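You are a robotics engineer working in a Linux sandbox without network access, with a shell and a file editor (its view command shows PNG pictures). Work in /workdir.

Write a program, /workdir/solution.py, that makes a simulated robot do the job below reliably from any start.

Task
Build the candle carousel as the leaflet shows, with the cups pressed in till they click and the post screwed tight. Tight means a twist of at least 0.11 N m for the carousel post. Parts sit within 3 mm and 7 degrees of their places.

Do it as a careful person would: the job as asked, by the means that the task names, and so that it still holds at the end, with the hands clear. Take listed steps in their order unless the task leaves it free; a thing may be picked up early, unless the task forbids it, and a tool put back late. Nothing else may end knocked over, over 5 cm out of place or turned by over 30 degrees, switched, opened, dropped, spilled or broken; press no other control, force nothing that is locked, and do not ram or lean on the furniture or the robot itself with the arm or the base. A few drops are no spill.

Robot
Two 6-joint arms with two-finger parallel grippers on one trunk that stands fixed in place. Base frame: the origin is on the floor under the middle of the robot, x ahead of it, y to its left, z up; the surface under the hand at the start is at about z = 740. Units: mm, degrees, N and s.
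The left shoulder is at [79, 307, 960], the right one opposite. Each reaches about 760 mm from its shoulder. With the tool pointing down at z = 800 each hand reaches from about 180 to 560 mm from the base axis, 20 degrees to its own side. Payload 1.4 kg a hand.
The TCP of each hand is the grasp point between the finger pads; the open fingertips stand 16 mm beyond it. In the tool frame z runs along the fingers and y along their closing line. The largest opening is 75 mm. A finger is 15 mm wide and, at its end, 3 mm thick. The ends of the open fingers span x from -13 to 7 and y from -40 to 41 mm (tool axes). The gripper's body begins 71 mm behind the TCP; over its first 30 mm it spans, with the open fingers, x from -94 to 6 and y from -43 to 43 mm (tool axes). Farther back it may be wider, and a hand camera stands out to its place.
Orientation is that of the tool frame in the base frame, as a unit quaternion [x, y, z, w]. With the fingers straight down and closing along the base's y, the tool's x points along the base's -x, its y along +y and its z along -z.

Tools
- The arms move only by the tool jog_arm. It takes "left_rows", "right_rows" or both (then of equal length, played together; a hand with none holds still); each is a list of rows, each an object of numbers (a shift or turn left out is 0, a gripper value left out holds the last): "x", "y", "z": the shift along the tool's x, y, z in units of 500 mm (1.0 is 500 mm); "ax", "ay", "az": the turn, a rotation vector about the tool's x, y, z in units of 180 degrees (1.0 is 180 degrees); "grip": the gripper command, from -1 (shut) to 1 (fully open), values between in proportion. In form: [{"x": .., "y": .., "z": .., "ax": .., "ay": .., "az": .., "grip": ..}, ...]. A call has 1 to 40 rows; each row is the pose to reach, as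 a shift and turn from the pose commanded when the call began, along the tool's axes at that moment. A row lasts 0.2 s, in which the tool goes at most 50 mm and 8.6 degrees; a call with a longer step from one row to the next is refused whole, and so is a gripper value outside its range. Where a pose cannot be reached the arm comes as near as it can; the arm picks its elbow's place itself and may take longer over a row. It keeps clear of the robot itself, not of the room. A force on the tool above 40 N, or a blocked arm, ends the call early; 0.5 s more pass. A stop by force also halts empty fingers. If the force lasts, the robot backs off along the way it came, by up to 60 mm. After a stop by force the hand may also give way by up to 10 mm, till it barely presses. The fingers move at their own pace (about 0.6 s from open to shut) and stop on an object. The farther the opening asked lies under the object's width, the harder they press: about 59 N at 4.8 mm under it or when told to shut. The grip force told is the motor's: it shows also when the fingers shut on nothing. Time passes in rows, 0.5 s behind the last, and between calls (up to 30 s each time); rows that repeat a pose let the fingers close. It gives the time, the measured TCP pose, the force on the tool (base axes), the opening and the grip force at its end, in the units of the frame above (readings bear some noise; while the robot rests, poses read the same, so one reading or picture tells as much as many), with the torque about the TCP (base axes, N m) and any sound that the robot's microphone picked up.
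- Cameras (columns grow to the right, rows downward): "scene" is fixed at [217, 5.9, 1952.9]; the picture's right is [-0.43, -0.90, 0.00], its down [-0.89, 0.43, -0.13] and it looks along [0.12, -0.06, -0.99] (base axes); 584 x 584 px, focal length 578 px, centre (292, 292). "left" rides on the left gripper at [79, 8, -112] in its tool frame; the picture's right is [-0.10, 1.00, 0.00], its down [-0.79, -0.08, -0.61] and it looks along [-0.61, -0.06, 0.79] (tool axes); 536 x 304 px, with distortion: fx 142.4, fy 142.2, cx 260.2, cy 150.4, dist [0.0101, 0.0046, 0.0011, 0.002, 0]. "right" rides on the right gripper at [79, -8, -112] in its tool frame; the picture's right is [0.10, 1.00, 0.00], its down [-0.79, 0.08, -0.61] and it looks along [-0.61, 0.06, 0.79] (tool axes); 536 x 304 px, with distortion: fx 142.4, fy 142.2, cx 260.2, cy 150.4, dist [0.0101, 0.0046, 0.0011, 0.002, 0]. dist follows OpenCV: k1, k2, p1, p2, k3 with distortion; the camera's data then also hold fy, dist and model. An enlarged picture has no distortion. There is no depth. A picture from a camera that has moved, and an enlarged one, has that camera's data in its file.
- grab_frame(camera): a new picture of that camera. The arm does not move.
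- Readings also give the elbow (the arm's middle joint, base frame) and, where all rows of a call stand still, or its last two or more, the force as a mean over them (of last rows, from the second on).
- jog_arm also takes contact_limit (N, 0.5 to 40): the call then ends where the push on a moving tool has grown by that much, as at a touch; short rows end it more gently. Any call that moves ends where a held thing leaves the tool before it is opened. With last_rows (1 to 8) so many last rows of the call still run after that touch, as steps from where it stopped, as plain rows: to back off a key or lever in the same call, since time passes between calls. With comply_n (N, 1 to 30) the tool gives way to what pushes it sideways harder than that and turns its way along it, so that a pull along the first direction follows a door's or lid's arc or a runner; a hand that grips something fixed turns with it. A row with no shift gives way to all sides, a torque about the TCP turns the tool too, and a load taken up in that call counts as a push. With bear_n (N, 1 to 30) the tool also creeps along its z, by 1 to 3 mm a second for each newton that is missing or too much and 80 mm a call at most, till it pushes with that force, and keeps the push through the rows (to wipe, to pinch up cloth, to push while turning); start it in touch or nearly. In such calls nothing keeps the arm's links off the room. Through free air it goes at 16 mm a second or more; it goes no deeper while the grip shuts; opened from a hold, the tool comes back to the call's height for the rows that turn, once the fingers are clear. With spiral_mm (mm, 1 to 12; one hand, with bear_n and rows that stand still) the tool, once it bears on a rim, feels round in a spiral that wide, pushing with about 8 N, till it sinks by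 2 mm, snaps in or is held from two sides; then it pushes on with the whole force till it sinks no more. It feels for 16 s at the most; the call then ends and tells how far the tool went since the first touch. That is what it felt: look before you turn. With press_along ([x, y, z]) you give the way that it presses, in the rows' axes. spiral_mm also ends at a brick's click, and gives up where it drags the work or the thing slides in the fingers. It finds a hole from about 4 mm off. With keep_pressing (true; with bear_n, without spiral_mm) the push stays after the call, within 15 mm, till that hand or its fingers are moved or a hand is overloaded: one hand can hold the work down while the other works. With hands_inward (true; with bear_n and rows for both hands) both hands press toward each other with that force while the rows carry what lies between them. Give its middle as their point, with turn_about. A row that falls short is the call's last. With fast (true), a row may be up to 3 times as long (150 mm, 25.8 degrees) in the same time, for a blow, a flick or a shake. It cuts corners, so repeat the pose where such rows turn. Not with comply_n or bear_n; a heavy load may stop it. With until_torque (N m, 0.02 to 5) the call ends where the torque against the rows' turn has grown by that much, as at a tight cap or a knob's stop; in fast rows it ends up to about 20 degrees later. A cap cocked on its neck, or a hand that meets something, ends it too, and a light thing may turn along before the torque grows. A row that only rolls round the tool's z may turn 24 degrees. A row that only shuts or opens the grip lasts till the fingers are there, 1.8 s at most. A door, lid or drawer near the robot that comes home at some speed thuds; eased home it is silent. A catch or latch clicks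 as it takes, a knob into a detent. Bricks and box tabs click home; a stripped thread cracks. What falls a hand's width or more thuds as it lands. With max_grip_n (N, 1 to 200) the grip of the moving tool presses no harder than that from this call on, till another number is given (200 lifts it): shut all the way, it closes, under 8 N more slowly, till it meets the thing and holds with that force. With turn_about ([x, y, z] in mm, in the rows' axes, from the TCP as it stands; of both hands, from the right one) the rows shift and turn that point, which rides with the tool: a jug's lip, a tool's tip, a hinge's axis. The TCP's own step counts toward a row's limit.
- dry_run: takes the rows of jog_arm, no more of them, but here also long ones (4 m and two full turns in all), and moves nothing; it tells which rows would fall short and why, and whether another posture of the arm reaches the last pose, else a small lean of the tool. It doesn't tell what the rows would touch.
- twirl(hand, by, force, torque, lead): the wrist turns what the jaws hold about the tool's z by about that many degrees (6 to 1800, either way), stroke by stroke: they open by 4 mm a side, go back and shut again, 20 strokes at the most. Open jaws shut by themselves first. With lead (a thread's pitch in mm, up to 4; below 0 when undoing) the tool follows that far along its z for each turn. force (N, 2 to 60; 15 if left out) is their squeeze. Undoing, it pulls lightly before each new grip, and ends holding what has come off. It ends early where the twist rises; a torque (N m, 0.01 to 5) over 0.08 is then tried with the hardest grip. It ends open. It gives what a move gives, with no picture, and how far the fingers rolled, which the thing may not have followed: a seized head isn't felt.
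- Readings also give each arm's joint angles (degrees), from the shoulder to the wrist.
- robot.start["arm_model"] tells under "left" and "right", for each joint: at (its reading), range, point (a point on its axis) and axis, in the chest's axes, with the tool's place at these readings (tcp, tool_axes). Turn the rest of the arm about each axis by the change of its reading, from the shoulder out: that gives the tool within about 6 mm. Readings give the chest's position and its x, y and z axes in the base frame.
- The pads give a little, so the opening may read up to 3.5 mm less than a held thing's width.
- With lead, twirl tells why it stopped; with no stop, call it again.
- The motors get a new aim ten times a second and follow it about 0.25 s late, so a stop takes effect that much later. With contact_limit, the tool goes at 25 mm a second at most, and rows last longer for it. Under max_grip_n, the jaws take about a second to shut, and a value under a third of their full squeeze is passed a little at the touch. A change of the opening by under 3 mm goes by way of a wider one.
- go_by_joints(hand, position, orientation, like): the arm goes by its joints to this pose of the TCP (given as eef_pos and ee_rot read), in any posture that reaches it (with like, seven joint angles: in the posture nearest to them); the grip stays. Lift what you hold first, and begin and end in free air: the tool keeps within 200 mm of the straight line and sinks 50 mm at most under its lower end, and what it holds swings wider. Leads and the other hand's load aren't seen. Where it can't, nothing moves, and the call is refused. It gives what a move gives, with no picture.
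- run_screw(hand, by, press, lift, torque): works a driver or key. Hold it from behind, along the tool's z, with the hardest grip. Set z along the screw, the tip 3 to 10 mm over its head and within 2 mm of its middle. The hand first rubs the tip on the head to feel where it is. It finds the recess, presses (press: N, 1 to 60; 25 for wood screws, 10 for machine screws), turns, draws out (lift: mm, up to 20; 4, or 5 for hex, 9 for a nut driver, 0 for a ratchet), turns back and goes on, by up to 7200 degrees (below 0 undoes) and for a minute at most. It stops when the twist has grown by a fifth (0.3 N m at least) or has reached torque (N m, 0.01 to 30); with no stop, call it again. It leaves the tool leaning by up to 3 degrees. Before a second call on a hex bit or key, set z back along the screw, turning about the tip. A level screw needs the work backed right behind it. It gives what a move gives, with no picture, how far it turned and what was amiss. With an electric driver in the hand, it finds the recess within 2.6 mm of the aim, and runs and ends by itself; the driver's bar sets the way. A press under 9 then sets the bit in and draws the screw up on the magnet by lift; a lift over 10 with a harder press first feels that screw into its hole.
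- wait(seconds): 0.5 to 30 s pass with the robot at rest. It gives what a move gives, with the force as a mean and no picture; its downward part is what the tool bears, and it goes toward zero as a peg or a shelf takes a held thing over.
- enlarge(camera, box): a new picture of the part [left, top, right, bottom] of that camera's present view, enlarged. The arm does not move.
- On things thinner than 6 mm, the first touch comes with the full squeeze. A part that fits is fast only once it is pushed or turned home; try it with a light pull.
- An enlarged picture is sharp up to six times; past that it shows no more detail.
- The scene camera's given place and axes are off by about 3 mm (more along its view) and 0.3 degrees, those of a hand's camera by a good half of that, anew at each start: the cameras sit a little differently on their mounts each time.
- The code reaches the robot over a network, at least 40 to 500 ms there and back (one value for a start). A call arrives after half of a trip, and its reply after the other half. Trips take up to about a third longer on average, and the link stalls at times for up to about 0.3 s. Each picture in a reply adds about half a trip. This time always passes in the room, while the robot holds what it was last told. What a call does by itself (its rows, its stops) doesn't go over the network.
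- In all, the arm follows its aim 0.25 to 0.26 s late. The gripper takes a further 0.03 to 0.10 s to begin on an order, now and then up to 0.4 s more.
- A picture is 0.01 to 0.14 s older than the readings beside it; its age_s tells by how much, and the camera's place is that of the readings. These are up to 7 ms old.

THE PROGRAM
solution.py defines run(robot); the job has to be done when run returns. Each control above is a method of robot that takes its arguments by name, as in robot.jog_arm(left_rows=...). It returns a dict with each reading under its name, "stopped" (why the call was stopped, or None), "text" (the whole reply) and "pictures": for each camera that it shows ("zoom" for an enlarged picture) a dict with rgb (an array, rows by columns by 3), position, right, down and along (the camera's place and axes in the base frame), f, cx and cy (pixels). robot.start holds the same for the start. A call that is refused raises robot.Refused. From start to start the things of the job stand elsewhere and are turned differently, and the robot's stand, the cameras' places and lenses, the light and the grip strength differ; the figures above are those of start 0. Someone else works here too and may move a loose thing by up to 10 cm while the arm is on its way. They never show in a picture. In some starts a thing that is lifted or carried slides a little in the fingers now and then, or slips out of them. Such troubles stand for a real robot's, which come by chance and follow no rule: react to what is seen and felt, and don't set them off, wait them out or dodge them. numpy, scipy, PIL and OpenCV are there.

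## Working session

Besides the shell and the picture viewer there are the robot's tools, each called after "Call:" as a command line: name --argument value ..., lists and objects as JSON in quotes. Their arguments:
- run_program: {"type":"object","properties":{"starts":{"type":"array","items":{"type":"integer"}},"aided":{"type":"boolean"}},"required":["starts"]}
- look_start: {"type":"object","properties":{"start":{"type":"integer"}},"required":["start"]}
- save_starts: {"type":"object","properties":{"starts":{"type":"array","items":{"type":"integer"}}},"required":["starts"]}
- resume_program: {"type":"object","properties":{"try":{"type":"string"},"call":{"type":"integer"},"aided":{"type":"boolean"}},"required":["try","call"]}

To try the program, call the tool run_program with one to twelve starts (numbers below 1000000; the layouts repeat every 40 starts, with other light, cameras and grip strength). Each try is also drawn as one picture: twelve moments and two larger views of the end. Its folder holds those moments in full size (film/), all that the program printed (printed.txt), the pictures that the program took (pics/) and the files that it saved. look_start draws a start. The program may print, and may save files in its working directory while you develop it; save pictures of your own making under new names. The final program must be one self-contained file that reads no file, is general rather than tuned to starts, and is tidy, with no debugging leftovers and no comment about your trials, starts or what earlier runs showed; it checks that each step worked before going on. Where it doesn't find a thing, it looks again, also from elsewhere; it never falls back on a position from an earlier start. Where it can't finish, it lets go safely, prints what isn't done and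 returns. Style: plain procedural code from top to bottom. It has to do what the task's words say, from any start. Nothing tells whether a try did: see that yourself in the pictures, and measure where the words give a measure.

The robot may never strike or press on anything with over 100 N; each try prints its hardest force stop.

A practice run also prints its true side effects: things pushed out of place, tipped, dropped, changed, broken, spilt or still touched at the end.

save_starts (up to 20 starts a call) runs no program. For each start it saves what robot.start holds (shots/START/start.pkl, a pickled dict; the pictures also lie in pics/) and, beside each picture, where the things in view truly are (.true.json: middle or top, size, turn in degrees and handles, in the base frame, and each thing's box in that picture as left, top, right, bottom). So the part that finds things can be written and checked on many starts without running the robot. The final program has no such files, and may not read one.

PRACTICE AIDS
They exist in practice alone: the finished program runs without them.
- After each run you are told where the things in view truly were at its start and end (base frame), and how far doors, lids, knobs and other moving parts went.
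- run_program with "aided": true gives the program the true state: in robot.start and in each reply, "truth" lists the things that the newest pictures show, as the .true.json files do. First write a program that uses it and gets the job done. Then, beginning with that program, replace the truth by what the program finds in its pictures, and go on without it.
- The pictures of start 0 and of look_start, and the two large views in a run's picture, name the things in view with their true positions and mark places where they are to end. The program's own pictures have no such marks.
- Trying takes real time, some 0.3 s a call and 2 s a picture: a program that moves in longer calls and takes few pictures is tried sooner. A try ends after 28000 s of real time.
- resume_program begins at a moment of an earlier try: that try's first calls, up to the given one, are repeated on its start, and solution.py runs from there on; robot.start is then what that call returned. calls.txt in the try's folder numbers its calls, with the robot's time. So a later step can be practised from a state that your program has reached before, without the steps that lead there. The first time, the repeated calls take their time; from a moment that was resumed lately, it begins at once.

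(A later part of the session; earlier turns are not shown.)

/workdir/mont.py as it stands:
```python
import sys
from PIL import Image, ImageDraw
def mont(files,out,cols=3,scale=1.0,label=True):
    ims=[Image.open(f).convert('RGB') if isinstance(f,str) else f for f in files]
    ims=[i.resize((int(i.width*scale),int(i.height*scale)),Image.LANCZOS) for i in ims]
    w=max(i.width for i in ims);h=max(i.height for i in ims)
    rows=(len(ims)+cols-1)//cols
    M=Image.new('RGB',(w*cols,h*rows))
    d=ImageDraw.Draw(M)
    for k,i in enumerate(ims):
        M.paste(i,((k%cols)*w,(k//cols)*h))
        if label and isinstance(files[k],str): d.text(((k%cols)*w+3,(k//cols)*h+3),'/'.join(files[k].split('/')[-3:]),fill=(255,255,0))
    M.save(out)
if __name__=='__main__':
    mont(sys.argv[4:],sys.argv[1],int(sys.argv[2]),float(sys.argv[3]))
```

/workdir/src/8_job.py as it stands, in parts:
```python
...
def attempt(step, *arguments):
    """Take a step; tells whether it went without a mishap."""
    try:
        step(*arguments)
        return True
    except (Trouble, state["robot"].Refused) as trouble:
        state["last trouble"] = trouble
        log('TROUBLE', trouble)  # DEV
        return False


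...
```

Call:
run_program --starts '[1,3,8,17]'

```text
start 1: the program ran to its end; ended at 297 s after 127 calls; force stops 0; side effects: carousel post is still touched; picture: runs/031_start1/film.png
truly, at the start (base frame, mm): carousel base middle [519.0, -109.0, 756.0], turned -90.0 degrees; small red candle middle [529.0, 286.0, 788.0], turned -86.0 degrees; small red candle middle [532.0, 246.0, 788.0], turned -86.0 degrees; small red candle middle [534.0, 206.0, 788.0], turned -86.0 degrees; small red candle middle [537.0, 166.0, 788.0], turned -86.0 degrees; rotor hub middle [355.0, -152.0, 762.0], turned 81.0 degrees; rotor vane middle [587.0, -273.0, 750.0], turned 140.0 degrees; rotor vane middle [629.0, -374.0, 750.0], turned 122.0 degrees; rotor vane middle [564.0, -581.0, 750.0], turned -125.0 degrees; rotor vane middle [460.0, -531.0, 750.0], turned 75.0 degrees; rotor vane middle [444.0, -402.0, 750.0], turned 164.0 degrees; rotor vane middle [366.0, -468.0, 750.0], turned 179.0 degrees; candle cup middle [412.0, 120.0, 754.0], turned 161.0 degrees; candle cup middle [545.0, 40.0, 754.0], turned 89.0 degrees; candle cup middle [660.0, 207.0, 754.0], turned -144.0 degrees; candle cup middle [661.0, 53.0, 754.0], turned -143.0 degrees
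truly, at the end (base frame, mm): carousel base middle [383.0, 4.0, 756.0], turned 45.0 degrees; small red candle middle [529.0, 286.0, 788.0], turned -87.0 degrees; small red candle middle [531.0, 246.0, 788.0], turned -87.0 degrees; small red candle middle [534.0, 206.0, 788.0], turned -87.0 degrees; small red candle middle [536.0, 166.0, 788.0], turned -87.0 degrees; rotor hub middle [355.0, -152.0, 762.0], turned 81.0 degrees; rotor vane middle [587.0, -273.0, 750.0], turned 140.0 degrees; rotor vane middle [629.0, -374.0, 750.0], turned 122.0 degrees; rotor vane middle [564.0, -581.0, 750.0], turned -125.0 degrees; rotor vane middle [460.0, -531.0, 750.0], turned 75.0 degrees; rotor vane middle [444.0, -402.0, 750.0], turned 164.0 degrees; rotor vane middle [366.0, -468.0, 750.0], turned 179.0 degrees; candle cup middle [412.0, 120.0, 754.0], turned 161.0 degrees; candle cup middle [545.0, 40.0, 754.0], turned 89.0 degrees; candle cup middle [660.0, 207.0, 754.0], turned -144.0 degrees; candle cup middle [661.0, 53.0, 754.0], turned -143.0 degrees
line 1798, in build
    checkpoint(kind)  # DEV
    ~~~~~~~~~~^^^^^^
  File "solution.py", line 1895, in checkpoint
    def checkpoint(name): _pk.dump(({k:v for k,v in state.items() if k!='robot'},things,state['robot'].start),open(f"cp{_D['calls']}.pkl",'wb'));log('CHECKPOINT',name,'t %.0f'%state['reading']['time'],'real %.0f'%(_tm.time()-_D['t0']))
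                          ~~~~~~~~^^^^^^^^^^^^^^^^^^^^^^^^^^^^^^^^^^^^^^^^^^^^^^^^^^^^^^^^^^^^^^^^^^^^^^^^^^^^^^^^^^^^^^^^^^^^^^^^^^^^^^^^^^^^^^
_pickle.PicklingError: Can't pickle <class '<run_path>.Trouble'>: import of module '<run_path>' failed

start 3: the program ran to its end; ended at 1018 s after 562 calls; force stops 0; side effects: carousel hub is still touched; picture: runs/031_start3/film.png
truly, at the start (base frame, mm): carousel base middle [496.0, -19.0, 756.0], turned 11.0 degrees; small red candle middle [538.0, 381.0, 788.0], turned -68.0 degrees; small red candle middle [553.0, 344.0, 788.0], turned -68.0 degrees; small red candle middle [568.0, 306.0, 788.0], turned -68.0 degrees; small red candle middle [583.0, 269.0, 788.0], turned -68.0 degrees; rotor hub middle [356.0, -396.0, 762.0], turned 51.0 degrees; rotor vane middle [591.0, -444.0, 750.0], turned -128.0 degrees; rotor vane middle [298.0, -12.0, 750.0], turned 153.0 degrees; rotor vane middle [584.0, -343.0, 750.0], turned -176.0 degrees; rotor vane middle [322.0, -94.0, 750.0], turned 60.0 degrees; rotor vane middle [315.0, -188.0, 750.0], turned -3.0 degrees; rotor vane middle [530.0, -198.0, 750.0], turned 106.0 degrees; candle cup middle [439.0, 164.0, 754.0], turned -5.0 degrees; candle cup middle [431.0, 322.0, 754.0], turned -162.0 degrees; candle cup middle [317.0, 260.0, 754.0], turned -91.0 degrees; candle cup middle [401.0, 428.0, 754.0], turned 31.0 degrees
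truly, at the end (base frame, mm): carousel base middle [319.0, 162.0, 756.0], turned 28.0 degrees; small red candle middle [260.0, 180.0, 807.0], turned -79.0 degrees; small red candle middle [337.0, 221.0, 807.0], turned -34.0 degrees; small red candle middle [378.0, 144.0, 807.0], turned -19.0 degrees; small red candle middle [301.0, 103.0, 807.0], turned 11.0 degrees; rotor hub middle [326.0, 155.0, 994.0], turned -34.0 degrees; rotor vane middle [591.0, -444.0, 750.0], turned -128.0 degrees; rotor vane middle [298.0, -12.0, 750.0], turned 153.0 degrees; rotor vane middle [584.0, -343.0, 750.0], turned -176.0 degrees; rotor vane middle [322.0, -94.0, 750.0], turned 60.0 degrees; rotor vane middle [315.0, -188.0, 750.0], turned -3.0 degrees; rotor vane middle [530.0, -198.0, 750.0], turned 106.0 degrees; candle cup middle [337.0, 221.0, 768.0], turned 37.0 degrees; candle cup middle [301.0, 102.0, 768.0], turned 48.0 degrees; candle cup middle [260.0, 180.0, 768.0], turned 146.0 degrees; candle cup middle [378.0, 143.0, 768.0], turned -15.0 degrees
line 1798, in build
    checkpoint(kind)  # DEV
    ~~~~~~~~~~^^^^^^
  File "solution.py", line 1895, in checkpoint
    def checkpoint(name): _pk.dump(({k:v for k,v in state.items() if k!='robot'},things,state['robot'].start),open(f"cp{_D['calls']}.pkl",'wb'));log('CHECKPOINT',name,'t %.0f'%state['reading']['time'],'real %.0f'%(_tm.time()-_D['t0']))
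                          ~~~~~~~~^^^^^^^^^^^^^^^^^^^^^^^^^^^^^^^^^^^^^^^^^^^^^^^^^^^^^^^^^^^^^^^^^^^^^^^^^^^^^^^^^^^^^^^^^^^^^^^^^^^^^^^^^^^^^^
_pickle.PicklingError: Can't pickle <class '<run_path>.Trouble'>: import of module '<run_path>' failed

start 8: the program ran to its end; ended at 218 s after 85 calls; force stops 0; side effects: none; picture: runs/031_start8/film.png
truly, at the start (base frame, mm): carousel base middle [448.0, -1.0, 756.0], turned -89.0 degrees; small red candle middle [488.0, 333.0, 788.0], turned -92.0 degrees; small red candle middle [486.0, 293.0, 788.0], turned -92.0 degrees; small red candle middle [484.0, 253.0, 788.0], turned -92.0 degrees; small red candle middle [482.0, 213.0, 788.0], turned -92.0 degrees; rotor hub middle [269.0, -196.0, 762.0], turned 163.0 degrees; rotor vane middle [352.0, -408.0, 750.0], turned -64.0 degrees; rotor vane middle [440.0, -196.0, 763.0], turned -160.0 degrees; rotor vane middle [563.0, -145.0, 750.0], turned -43.0 degrees; rotor vane middle [539.0, -334.0, 750.0], turned -127.0 degrees; rotor vane middle [551.0, -410.0, 750.0], turned -4.0 degrees; rotor vane middle [280.0, -77.0, 750.0], turned 67.0 degrees; candle cup middle [388.0, 279.0, 754.0], turned -83.0 degrees; candle cup middle [376.0, 140.0, 754.0], turned 111.0 degrees; candle cup middle [429.0, 482.0, 754.0], turned 28.0 degrees; candle cup middle [576.0, 258.0, 754.0], turned 88.0 degrees
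truly, at the end (base frame, mm): carousel base middle [495.0, -20.0, 756.0], turned -88.0 degrees; small red candle middle [488.0, 333.0, 788.0], turned -92.0 degrees; small red candle middle [486.0, 293.0, 788.0], turned -92.0 degrees; small red candle middle [484.0, 253.0, 788.0], turned -92.0 degrees; small red candle middle [482.0, 213.0, 788.0], turned -92.0 degrees; rotor hub middle [269.0, -196.0, 762.0], turned 163.0 degrees; rotor vane middle [352.0, -408.0, 750.0], turned -64.0 degrees; rotor vane middle [440.0, -196.0, 763.0], turned -160.0 degrees; rotor vane middle [563.0, -145.0, 750.0], turned -43.0 degrees; rotor vane middle [539.0, -334.0, 750.0], turned -127.0 degrees; rotor vane middle [551.0, -410.0, 750.0], turned -4.0 degrees; rotor vane middle [280.0, -77.0, 750.0], turned 67.0 degrees; candle cup middle [388.0, 279.0, 754.0], turned -83.0 degrees; candle cup middle [376.0, 140.0, 754.0], turned 111.0 degrees; candle cup middle [429.0, 482.0, 754.0], turned 28.0 degrees; candle cup middle [576.0, 258.0, 754.0], turned 88.0 degrees
line 1798, in build
    checkpoint(kind)  # DEV
    ~~~~~~~~~~^^^^^^
  File "solution.py", line 1895, in checkpoint
    def checkpoint(name): _pk.dump(({k:v for k,v in state.items() if k!='robot'},things,state['robot'].start),open(f"cp{_D['calls']}.pkl",'wb'));log('CHECKPOINT',name,'t %.0f'%state['reading']['time'],'real %.0f'%(_tm.time()-_D['t0']))
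                          ~~~~~~~~^^^^^^^^^^^^^^^^^^^^^^^^^^^^^^^^^^^^^^^^^^^^^^^^^^^^^^^^^^^^^^^^^^^^^^^^^^^^^^^^^^^^^^^^^^^^^^^^^^^^^^^^^^^^^^
_pickle.PicklingError: Can't pickle <class '<run_path>.Trouble'>: import of module '<run_path>' failed

start 17: the program ran to its end; ended at 615 s after 308 calls; force stops 0; side effects: carousel cup is still touched; carousel post is still touched; picture: runs/031_start17/film.png
truly, at the start (base frame, mm): carousel base middle [594.0, 56.0, 756.0], turned -83.0 degrees; small red candle middle [498.0, 402.0, 788.0], turned -114.0 degrees; small red candle middle [482.0, 365.0, 788.0], turned -114.0 degrees; small red candle middle [466.0, 329.0, 788.0], turned -114.0 degrees; small red candle middle [450.0, 292.0, 788.0], turned -114.0 degrees; rotor hub middle [394.0, -86.0, 762.0], turned 24.0 degrees; rotor vane middle [423.0, 67.0, 750.0], turned 144.0 degrees; rotor vane middle [529.0, -444.0, 750.0], turned 122.0 degrees; rotor vane middle [630.0, -108.0, 750.0], turned 75.0 degrees; rotor vane middle [648.0, -334.0, 750.0], turned -90.0 degrees; rotor vane middle [577.0, -251.0, 750.0], turned -113.0 degrees; rotor vane middle [421.0, -251.0, 750.0], turned -73.0 degrees; candle cup middle [317.0, 45.0, 754.0], turned -118.0 degrees; candle cup middle [637.0, 327.0, 754.0], turned 126.0 degrees; candle cup middle [691.0, 495.0, 754.0], turned 89.0 degrees; candle cup middle [329.0, 300.0, 754.0], turned -27.0 degrees
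truly, at the end (base frame, mm): carousel base middle [394.0, 487.0, 757.0], turned -13.0 degrees; small red candle middle [498.0, 402.0, 788.0], turned -114.0 degrees; small red candle middle [482.0, 365.0, 788.0], turned -114.0 degrees; small red candle middle [466.0, 329.0, 788.0], turned -114.0 degrees; small red candle middle [450.0, 292.0, 788.0], turned -114.0 degrees; rotor hub middle [394.0, -86.0, 762.0], turned 24.0 degrees; rotor vane middle [423.0, 67.0, 750.0], turned 144.0 degrees; rotor vane middle [529.0, -444.0, 750.0], turned 122.0 degrees; rotor vane middle [630.0, -108.0, 750.0], turned 75.0 degrees; rotor vane middle [648.0, -334.0, 750.0], turned -90.0 degrees; rotor vane middle [577.0, -251.0, 750.0], turned -113.0 degrees; rotor vane middle [421.0, -251.0, 750.0], turned -73.0 degrees; candle cup middle [317.0, 45.0, 754.0], turned -118.0 degrees; candle cup middle [339.0, 459.0, 800.0], turned 171.0 degrees; candle cup middle [691.0, 495.0, 754.0], turned 89.0 degrees; candle cup middle [361.0, 540.0, 768.0], turned 35.0 degrees
line 1798, in build
    checkpoint(kind)  # DEV
    ~~~~~~~~~~^^^^^^
  File "solution.py", line 1895, in checkpoint
    def checkpoint(name): _pk.dump(({k:v for k,v in state.items() if k!='robot'},things,state['robot'].start),open(f"cp{_D['calls']}.pkl",'wb'));log('CHECKPOINT',name,'t %.0f'%state['reading']['time'],'real %.0f'%(_tm.time()-_D['t0']))
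                          ~~~~~~~~^^^^^^^^^^^^^^^^^^^^^^^^^^^^^^^^^^^^^^^^^^^^^^^^^^^^^^^^^^^^^^^^^^^^^^^^^^^^^^^^^^^^^^^^^^^^^^^^^^^^^^^^^^^^^^
_pickle.PicklingError: Can't pickle <class '<run_path>.Trouble'>: import of module '<run_path>' failed
```

```bash
cd /workdir && sed -i 's/state\["last trouble"\] = trouble/state["last trouble"] = str(trouble)/' src/8_job.py && for s in 1 3 8 17; do echo == $s; grep -E "TROUBLE|STOP|sits|pushed|plan|CHECKPOINT|carry|stroke|TEXT|END|seat costs|table cost" runs/031_start$s/dev.txt | cut -c1-170; done
```

```text
== 1
[71] CHECKPOINT survey t 181 real 153
[83] carry right [449.36 -62.92] [280.  -0.] 180.0
[106] CHECKPOINT post t 256 real 226
[111] plan post left 1 pick 14 onward 15 finish 15 best pick 14 best finish 6 turn 0.0 tilts 38 40
[122] seat costs [15.]
[125] TROUBLE the base is not where it was seen
    def checkpoint(name): _pk.dump(({k:v for k,v in state.items() if k!='robot'},things,state['robot'].start),open(f"cp{_D['calls']}.pkl",'wb'));log('CHECKPOINT',name,'t 
[127] END real 278 s cpu 48 s
== 3
[63] CHECKPOINT survey t 138 real 116
[70] carry right [494.86 -20.69] [460.  20.] 180.0
[87] CHECKPOINT post t 180 real 150
[92] plan post left 22 pick 18 onward 18 finish 18 best pick 18 best finish 11 turn 0.0 tilts 29 30
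[104] seat costs [16.]
[121] pushed post 3 height -0.1 clicks 0 [-0.2, 0.4, 2.6]
[124] CHECKPOINT post t 235 real 212
[124] strokes left 23 150.0
[141] stroke  slip -0.0 height 3.7
[152] stroke  slip -0.0 height 3.1
[163] stroke  slip 0.1 height 2.5
[174] stroke  slip -0.0 height 2.2
[185] stroke  slip -0.0 height 1.9
[196] stroke  slip -0.1 height 1.7
[207] stroke  slip 0.1 height 1.1
[220] stroke  slip 0.0 height 1.0
[231] stroke  slip -0.2 height 0.4
[237] STOP jog_arm stopped in row 37 (left hand): the torque grew by the amount asked; the commanded pose is now the measured one
[237] TEXT jog_arm stopped in row 37 (left hand): the torque grew by the amount asked; the commanded pose is now the measured one
[240] stroke stopped slip 0.8 height -0.3
[246] STOP jog_arm stopped in row 3 (left hand): the torque grew by the amount asked; the commanded pose is now the measured one
[246] TEXT jog_arm stopped in row 3 (left hand): the torque grew by the amount asked; the commanded pose is now the measured one
[249] stroke stopped slip 1.7 height 0.4
[250] CHECKPOINT post t 563 real 691
[250] CHECKPOINT cup t 563 real 691
[252] plan cup left 5 pick 0 onward 5 finish 5 best pick 0 best finish 5 turn 0.0 tilts 1 0
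[262] seat costs [ 2.  4.  4. inf]
[274] TEXT jog_arm heard: snap
[274] pushed cup 14 height -0.1 clicks 1 [3.2, -2.0, 14.4]
[279] sits cup q 0.72 [-0.29  0.05 -0.39] tilt 0.3
[279] CHECKPOINT cup t 600 real 754
[281] plan cup left 5 pick 0 onward 6 finish 6 best pick 0 best finish 5 turn 0.0 tilts 1 0
[291] seat costs [10. 10. inf]
[301] TEXT jog_arm heard: snap
[301] pushed cup 14 height 0.3 clicks 1 [1.9, -1.1, 13.4]
[306] sits cup q 0.74 [-0.62 -0.75 -0.01] tilt 0.2
[306] CHECKPOINT cup t 637 real 815
[308] plan cup left 5 pick 0 onward 7 finish 7 best pick 0 best finish 6 turn 0.0 tilts 1 0
[320] seat costs [14. inf]
[339] TEXT jog_arm heard: snap
[339] pushed cup 14 height -0.6 clicks 1 [0.2, 0.0, 13.1]
[344] sits cup q 0.72 [-1.02  0.22  0.28] tilt 0.1
[344] CHECKPOINT cup t 690 real 892
[347] plan cup left 7 pick 7 onward 25 finish 25 best pick 0 best finish 16 turn 0.0 tilts 19 20
[357] seat costs [26.]
[371] pushed cup 14 height 5.5 clicks 0 [-6.0, 4.0, 15.3]
[372] pushed cup 25.2 height 3.7 clicks 0 [0.1, -0.7, 24.9]
[385] TEXT jog_arm heard: snap
[385] pushed cup 14 height -1.6 clicks 1 [1.3, -1.2, 15.8]
[390] sits cup q 0.94 [-1.29  0.05  0.01] tilt 0.1
[390] CHECKPOINT cup t 757 real 998
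[393] carry left [461.85  17.33] [320. 160.] 159.99999999999997
[413] CHECKPOINT candle t 807 real 1058
[417] plan candle left 4 pick 4 onward 2 finish 2 best pick 4 best finish 0 turn 0.0 tilts 10 10
[429] seat costs [2. 4. 2. 2.]
[446] pushed candle 4 height -5.0 clicks 0 [-0.6, 1.4, 0.6]
[451] sits candle q 0.97 [ 0.04 -0.38 -0.32] tilt 0.8
[451] CHECKPOINT candle t 855 real 1117
[453] plan candle left 5 pick 5 onward 0 finish 0 best pick 4 best finish 0 turn 0.0 tilts 2 0
[464] seat costs [ 1. 14.  1.]
[476] pushed candle 4 height -1.5 clicks 0 [2.2, -1.6, 5.3]
[481] sits candle q 0.98 [-0.73  0.23 -0.47] tilt 0.4
[481] CHECKPOINT candle t 892 real 1166
[483] plan candle left 6 pick 1 onward 2 finish 2 best pick 1 best finish 1 turn 0.0 tilts 10 10
[495] seat costs [ 2. inf]
[505] pushed candle 4 height -1.3 clicks 0 [-1.2, -0.2, 2.8]
[510] sits candle q 0.98 [-0.41  0.17 -0.47] tilt 0.5
[510] CHECKPOINT candle t 930 real 1218
[512] plan candle left 4 pick 4 onward 4 finish 4 best pick 1 best finish 4 turn 0.0 tilts 10 10
[524] seat costs [4.]
[538] pushed candle 4 height -0.6 clicks 0 [1.1, -0.1, 4.7]
[543] sits candle q 0.98 [ 0.8   0.2  -0.02] tilt 0.7
[543] CHECKPOINT candle t 977 real 1286
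[543] CHECKPOINT hub t 977 real 1286
[546] plan hub right 0 pick 19 onward 20 finish 20 best pick 0 best finish 4 turn 0.0 tilts 50 50
[556] seat costs [19.]
[560] TROUBLE the base is not where it was seen
    def checkpoint(name): _pk.dump(({k:v for k,v in state.items() if k!='robot'},things,state['robot'].start),open(f"cp{_D['calls']}.pkl",'wb'));log('CHECKPOINT',name,'t 
[562] END real 1330 s cpu 90 s
== 8
[64] CHECKPOINT survey t 166 real 148
[80] carry right [505.07 -15.21] [280. 160.] 180.0
[84] TROUBLE the base is not where it was seen
    def checkpoint(name): _pk.dump(({k:v for k,v in state.items() if k!='robot'},things,state['robot'].start),open(f"cp{_D['calls']}.pkl",'wb'));log('CHECKPOINT',name,'t 
[85] END real 189 s cpu 43 s
== 17
[65] CHECKPOINT survey t 146 real 128
[67] carry left [595.46  58.71] [380. 500.] 150.0
[86] CHECKPOINT post t 187 real 163
[90] plan post left 6 pick 1 onward 1 finish 1 best pick 1 best finish 1 turn 0.0 tilts 9 10
[100] seat costs [1.]
[114] pushed post 3 height 1.6 clicks 0 [-1.7, -0.6, 2.6]
[117] CHECKPOINT post t 234 real 224
[117] strokes left 24 169.99999999999997
[133] stroke  slip 0.1 height 3.8
[145] stroke  slip -0.0 height 4.1
[157] stroke  slip 0.1 height 3.3
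[168] stroke  slip 0.1 height 3.1
[179] stroke  slip -0.1 height 2.7
[190] stroke  slip -0.0 height 2.5
[203] stroke  slip -0.2 height 1.7
[214] stroke  slip 0.1 height 1.7
[225] stroke  slip -0.1 height 1.1
[231] STOP jog_arm stopped in row 17 (left hand): the torque grew by the amount asked; the commanded pose is now the measured one
[231] TEXT jog_arm stopped in row 17 (left hand): the torque grew by the amount asked; the commanded pose is now the measured one
[234] stroke stopped slip 0.2 height 1.0
[240] STOP jog_arm stopped in row 3 (left hand): the torque grew by the amount asked; the commanded pose is now the measured one
[240] TEXT jog_arm stopped in row 3 (left hand): the torque grew by the amount asked; the commanded pose is now the measured one
[243] stroke stopped slip 0.7 height 1.0
[244] CHECKPOINT post t 526 real 636
[244] CHECKPOINT cup t 526 real 636
[246] plan cup left 5 pick 0 onward 3 finish 3 best pick 0 best finish 3 turn 0.0 tilts 1 0
[257] seat costs [4. 7. 5. 5.]
[274] TEXT jog_arm heard: snap
[274] pushed cup 14 height 0.9 clicks 1 [-0.8, -2.1, 12.8]
[279] sits cup q 0.71 [-0.82  0.26  0.7 ] tilt 0.3
[279] CHECKPOINT cup t 572 real 708
[281] plan cup left 8 pick 20 onward 23 finish 23 best pick 20 best finish 4 turn 0.0 tilts 31 30
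[293] seat costs [20. 24. inf]
[306] TROUBLE the base is not where it was seen
    def checkpoint(name): _pk.dump(({k:v for k,v in state.items() if k!='robot'},things,state['robot'].start),open(f"cp{_D['calls']}.pkl",'wb'));log('CHECKPOINT',name,'t 
[308] END real 784 s cpu 67 s
```

```bash
cd /workdir && sed -n '/^\[71\] CHECK/,$p' runs/031_start1/dev.txt | cut -c1-170 | head -50; ls runs/031_start1/ov/*.png | tail -14
```

```text
[71] CHECKPOINT survey t 181 real 153
[74] recognise hub pic 74 [ 313. -158.  759.] q 0.95 (array([ 304.9, -158.2,  760.9]), array([40.,  0.,  1.])) t159
[77] recognise cup pic 77 [440.  77. 750.] q 0.06 (array([465.1,  75.5, 750.7]), array([-0., -0.,  0.])) t166
[79] recognise cup pic 79 [440.  77. 750.] q 0.14 (array([482.9,  70. , 750.5]), array([ 0., -0.,  0.])) t170
[81] recognise cup pic 81 [440.  77. 750.] q 0.77 (array([495.1,  81.5, 754.3]), array([1., 0., 0.])) t174
[83] recognise cup pic 83 [495.  82. 754.] q 0.95 (array([496.6,  83.4, 754. ]), array([-1., -0., -0.])) t177
[83] carry right [449.36 -62.92] [280.  -0.] 180.0
[87] see base q 0.89 at [448.7 -62.9 758.8] [64.4 -0.1  0.6] d [-0.7  0.  -1.2] rot 0.6
[92] see base q 0.90 at [448.3 -63.3 759. ] [64.5 -0.1  0.5] d [-0.4 -0.4  0.3] rot 0.1
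[98] load base q 0.93 first 0.93 change [ 0.7  0.   0.3 -0.   1.   0. ] w 6.7
[100] load base q 0.88 first 0.88 change [ 0.1  0.   5.6  0.3 -0.2 -0.2] w 6.7
[106] CHECKPOINT post t 256 real 226
[108] recognise base pic 108 [281.  -0. 756.] q 0.85 (array([281.8,   3.2, 758.9]), array([-161.,   -0.,   -1.])) t228
[111] see post q 0.77 at [495.7 156.  740.6] [-98.9   0.8  -3.5] d [ 6.4 14.8  3. ] rot 2.3
[111] plan post left 1 pick 14 onward 15 finish 15 best pick 14 best finish 6 turn 0.0 tilts 38 40
[114] see post q 0.90 at [501.3 153.6 740.4] [-98.6   0.3  -0.8] d [ 5.5 -2.4 -0.1] rot 2.8
[117] see post q 0.91 at [501.4 153.3 740.9] [-99.    0.2  -0.8] d [ 0.1 -0.3  0.4] rot 0.4
[122] load post q 0.91 first 0.91 change [ 2.7  0.1 -4.3  0.5 -0.1  0.1] w 18.5
[122] seat costs [15.]
[124] load post q 0.98 first 0.98 change [ 0.2  0.  -0.4  0.1  0.  -0.2] w 18.5
[125] see base q 0.16 at [286.4  -6.  762.6] [-160.5    0.     0. ] d [ 4.6 -9.2 -0.1] rot 0.8
[125] TROUBLE the base is not where it was seen
[127] Traceback (most recent call last):
  File "solution.py", line 1942, in run
    try: globals().get('experiment',_run)(robot)
         ~~~~~~~~~~~~~~~~~~~~~~~~~~~~~~~~^^^^^^^
  File "solution.py", line 1829, in run
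    if not all(build(kind) for kind in PARTS):
           ~~~^^^^^^^^^^^^^^^^^^^^^^^^^^^^^^^
  File "solution.py", line 1829, in <genexpr>
    if not all(build(kind) for kind in PARTS):
               ~~~~~^^^^^^
  File "solution.py", line 1798, in build
    checkpoint(kind)  # DEV
    ~~~~~~~~~~^^^^^^
  File "solution.py", line 1895, in checkpoint
    def checkpoint(name): _pk.dump(({k:v for k,v in state.items() if k!='robot'},things,state['robot'].start),open(f"cp{_D['calls']}.pkl",'wb'));log('CHECKPOINT',name,'t 
                          ~~~~~~~~^^^^^^^^^^^^^^^^^^^^^^^^^^^^^^^^^^^^^^^^^^^^^^^^^^^^^^^^^^^^^^^^^^^^^^^^^^^^^^^^^^^^^^^^^^^^^^^^^^^^^^^^^^^^^^
_pickle.PicklingError: Can't pickle <class '<run_path>.Trouble'>: import of module '<run_path>' failed

[127] END real 278 s cpu 48 s
runs/031_start1/ov/0079_82_cup.png
runs/031_start1/ov/0081_83_cup.png
runs/031_start1/ov/0083_84_cup.png
runs/031_start1/ov/0087_85_base.png
runs/031_start1/ov/0092_86_base.png
runs/031_start1/ov/0098_87_load.png
runs/031_start1/ov/0100_88_load.png
runs/031_start1/ov/0108_89_base.png
runs/031_start1/ov/0111_90_post.png
runs/031_start1/ov/0114_91_post.png
runs/031_start1/ov/0117_92_post.png
runs/031_start1/ov/0122_93_load.png
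runs/031_start1/ov/0124_94_load.png
runs/031_start1/ov/0125_95_base.png
```

```bash
cd /workdir && sed -n '/^\[543\] CHECK/,$p' runs/031_start3/dev.txt | cut -c1-170 | head -16;  sed -n '/^\[64\] CHECK/,$p' runs/031_start8/dev.txt | cut -c1-170 | head -16; sed -n '/^\[279\] CHECK/,$p' runs/031_start17/dev.txt | cut -c1-170 | head -20; ls runs/031_start{3,8,17}/ov/*.png | grep -E "start3/ov/05[56]|start8/ov/008|start17/ov/0(29|30)"
```

```text
[543] CHECKPOINT candle t 977 real 1286
[543] CHECKPOINT hub t 977 real 1286
[546] recognise hub pic 546 [ 345. -397.  760.] q 0.93 (array([ 347.5, -397.8,  762.1]), array([51.,  0.,  0.])) t1292
[546] plan hub right 0 pick 19 onward 20 finish 20 best pick 0 best finish 4 turn 0.0 tilts 50 50
[549] see hub q 0.89 at [ 348.1 -400.5  757. ] [49.9  0.1 -0. ] d [ 0.6 -2.6 -0.2] rot 0.8
[552] see hub q 0.84 at [ 348.2 -400.2  756.7] [50.1  0.1  0.1] d [ 0.1  0.3 -0.3] rot 0.2
[556] load hub q 0.87 first 0.87 change [ 2.2  0.   1.2  0.1  0.  -0.4] w 20.6
[556] seat costs [19.]
[559] load hub q 0.85 first 0.85 change [-0.   0.   0.1  0.1 -0.   0. ] w 20.6
[560] see base q 0.22 at [320.4 161.7 755.3] [70.7  0.5  4.6] d [6.9 4.6 0.1] rot 0.4
[560] TROUBLE the base is not where it was seen
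[562] Traceback (most recent call last):
  File "solution.py", line 1942, in run
    try: globals().get('experiment',_run)(robot)
         ~~~~~~~~~~~~~~~~~~~~~~~~~~~~~~~~^^^^^^^
  File "solution.py", line 1829, in run
[64] CHECKPOINT survey t 166 real 148
[66] recognise cup pic 66 [395. 108. 755.] q 0.84 (array([401.1, 107.9, 755.5]), array([ 2.,  1., -0.])) t152
[69] recognise vane pic 69 [317. -40. 747.] q 0.98 (array([319.1, -41.9, 749.3]), array([ 51.,  -4., -75.])) t157
[71] recognise vane pic 71 [ 353. -129.  746.] q 0.15 (array([ 341.2, -143.7,  755.6]), array([ 13.,  16., -70.])) t161
[73] recognise vane pic 73 [ 353. -129.  746.] q 0.08 (array([ 333.6, -127.5,  755.2]), array([ 39.,  15., -72.])) t165
[75] recognise vane pic 75 [ 353. -129.  746.] q 0.75 (array([ 418. , -233. ,  752.9]), array([ 77.,  -2., -73.])) t170
[77] recognise vane pic 77 [ 418. -233.  753.] q 0.95 (array([ 439.3, -210.1,  771.4]), array([-177.,    1.,  142.])) t173
[80] recognise cup pic 80 [380. 247. 755.] q 0.78 (array([380.5, 245.8, 754.8]), array([-1.,  1.,  0.])) t179
[80] carry right [505.07 -15.21] [280. 160.] 180.0
[84] see base q 0.08 at [501.1  -7.5 759.8] [-29.2   0.   -0. ] d [-4.   7.7 -0.2] rot 2.2
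[84] TROUBLE the base is not where it was seen
[85] Traceback (most recent call last):
  File "solution.py", line 1942, in run
    try: globals().get('experiment',_run)(robot)
         ~~~~~~~~~~~~~~~~~~~~~~~~~~~~~~~~^^^^^^^
  File "solution.py", line 1829, in run
[279] CHECKPOINT cup t 572 real 708
[281] recognise cup pic 281 [632. 334. 756.] q 0.93 (array([634.8, 332.9, 752.4]), array([-1., -1.,  0.])) t715
[281] plan cup left 8 pick 20 onward 23 finish 23 best pick 20 best finish 4 turn 0.0 tilts 31 30
[284] see cup q 0.89 at [633.5 334.7 750.6] [-1.4 -0.1  0.1] d [-1.4  1.8  0.2] rot 0.6
[287] see cup q 0.90 at [633.6 334.8 750.6] [-1.5 -0.1  0.1] d [ 0.1  0.1 -0.1] rot 0.1
[293] load cup q 0.94 first 0.94 change [ 0.  -0.   2.8  0.3  0.4 -0.4] w 19.8
[293] seat costs [20. 24. inf]
[295] load cup q 0.86 first 0.86 change [ 1.   0.1 -1.2  0.2 -1.  -0.3] w 19.8
[296] see base q 0.91 at [382.7 500.8 759.6] [114.   -0.9   0.6] d [ 3.2  0.6 -0.6] rot 0.7
[298] see base q 0.91 at [383.8 499.2 759.7] [113.8  -0.7   0.8] d [ 1.1 -1.7  0.1] rot 0.3
[300] see base q 0.90 at [385.5 497.5 760.5] [115.2  -0.1   1.2] d [ 1.7 -1.7  0.9] rot 1.6
[302] see base q 0.89 at [387.3 495.1 760.8] [117.5  -0.1   1.2] d [ 1.7 -2.4  0.3] rot 2.2
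[305] load cup q 0.85 first 0.85 change [ 0.1 -0.  -0.2 -0.1  0.   0.2] w 19.8
[306] see base q 0.33 at [390.1 493.3 762.7] [118.9  -0.    0.2] d [ 2.8 -1.8  1.9] rot 1.8
[306] TROUBLE the base is not where it was seen
[308] Traceback (most recent call last):
  File "solution.py", line 1942, in run
    try: globals().get('experiment',_run)(robot)
         ~~~~~~~~~~~~~~~~~~~~~~~~~~~~~~~~^^^^^^^
  File "solution.py", line 1829, in run
runs/031_start17/ov/0293_129_load.png
runs/031_start17/ov/0295_130_load.png
runs/031_start17/ov/0296_131_base.png
runs/031_start17/ov/0298_132_base.png
runs/031_start17/ov/0300_133_base.png
runs/031_start17/ov/0302_134_base.png
runs/031_start17/ov/0305_135_load.png
runs/031_start17/ov/0306_136_base.png
runs/031_start3/ov/0552_226_hub.png
runs/031_start3/ov/0556_227_load.png
runs/031_start3/ov/0559_228_load.png
runs/031_start3/ov/0560_229_base.png
runs/031_start8/ov/0080_78_cup.png
runs/031_start8/ov/0084_79_base.png
```

```bash
cd /workdir && python mont.py /tmp/m.png 3 1 runs/031_start1/ov/0100_88* runs/031_start1/ov/0108_89* runs/031_start1/ov/0125_95* runs/031_start3/ov/0559_* runs/031_start3/ov/0560_* runs/031_start8/ov/0084_79* runs/031_start17/ov/0296_1* runs/031_start17/ov/0302_1* runs/031_start17/ov/0306_1*
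```

```text
(no output)
```

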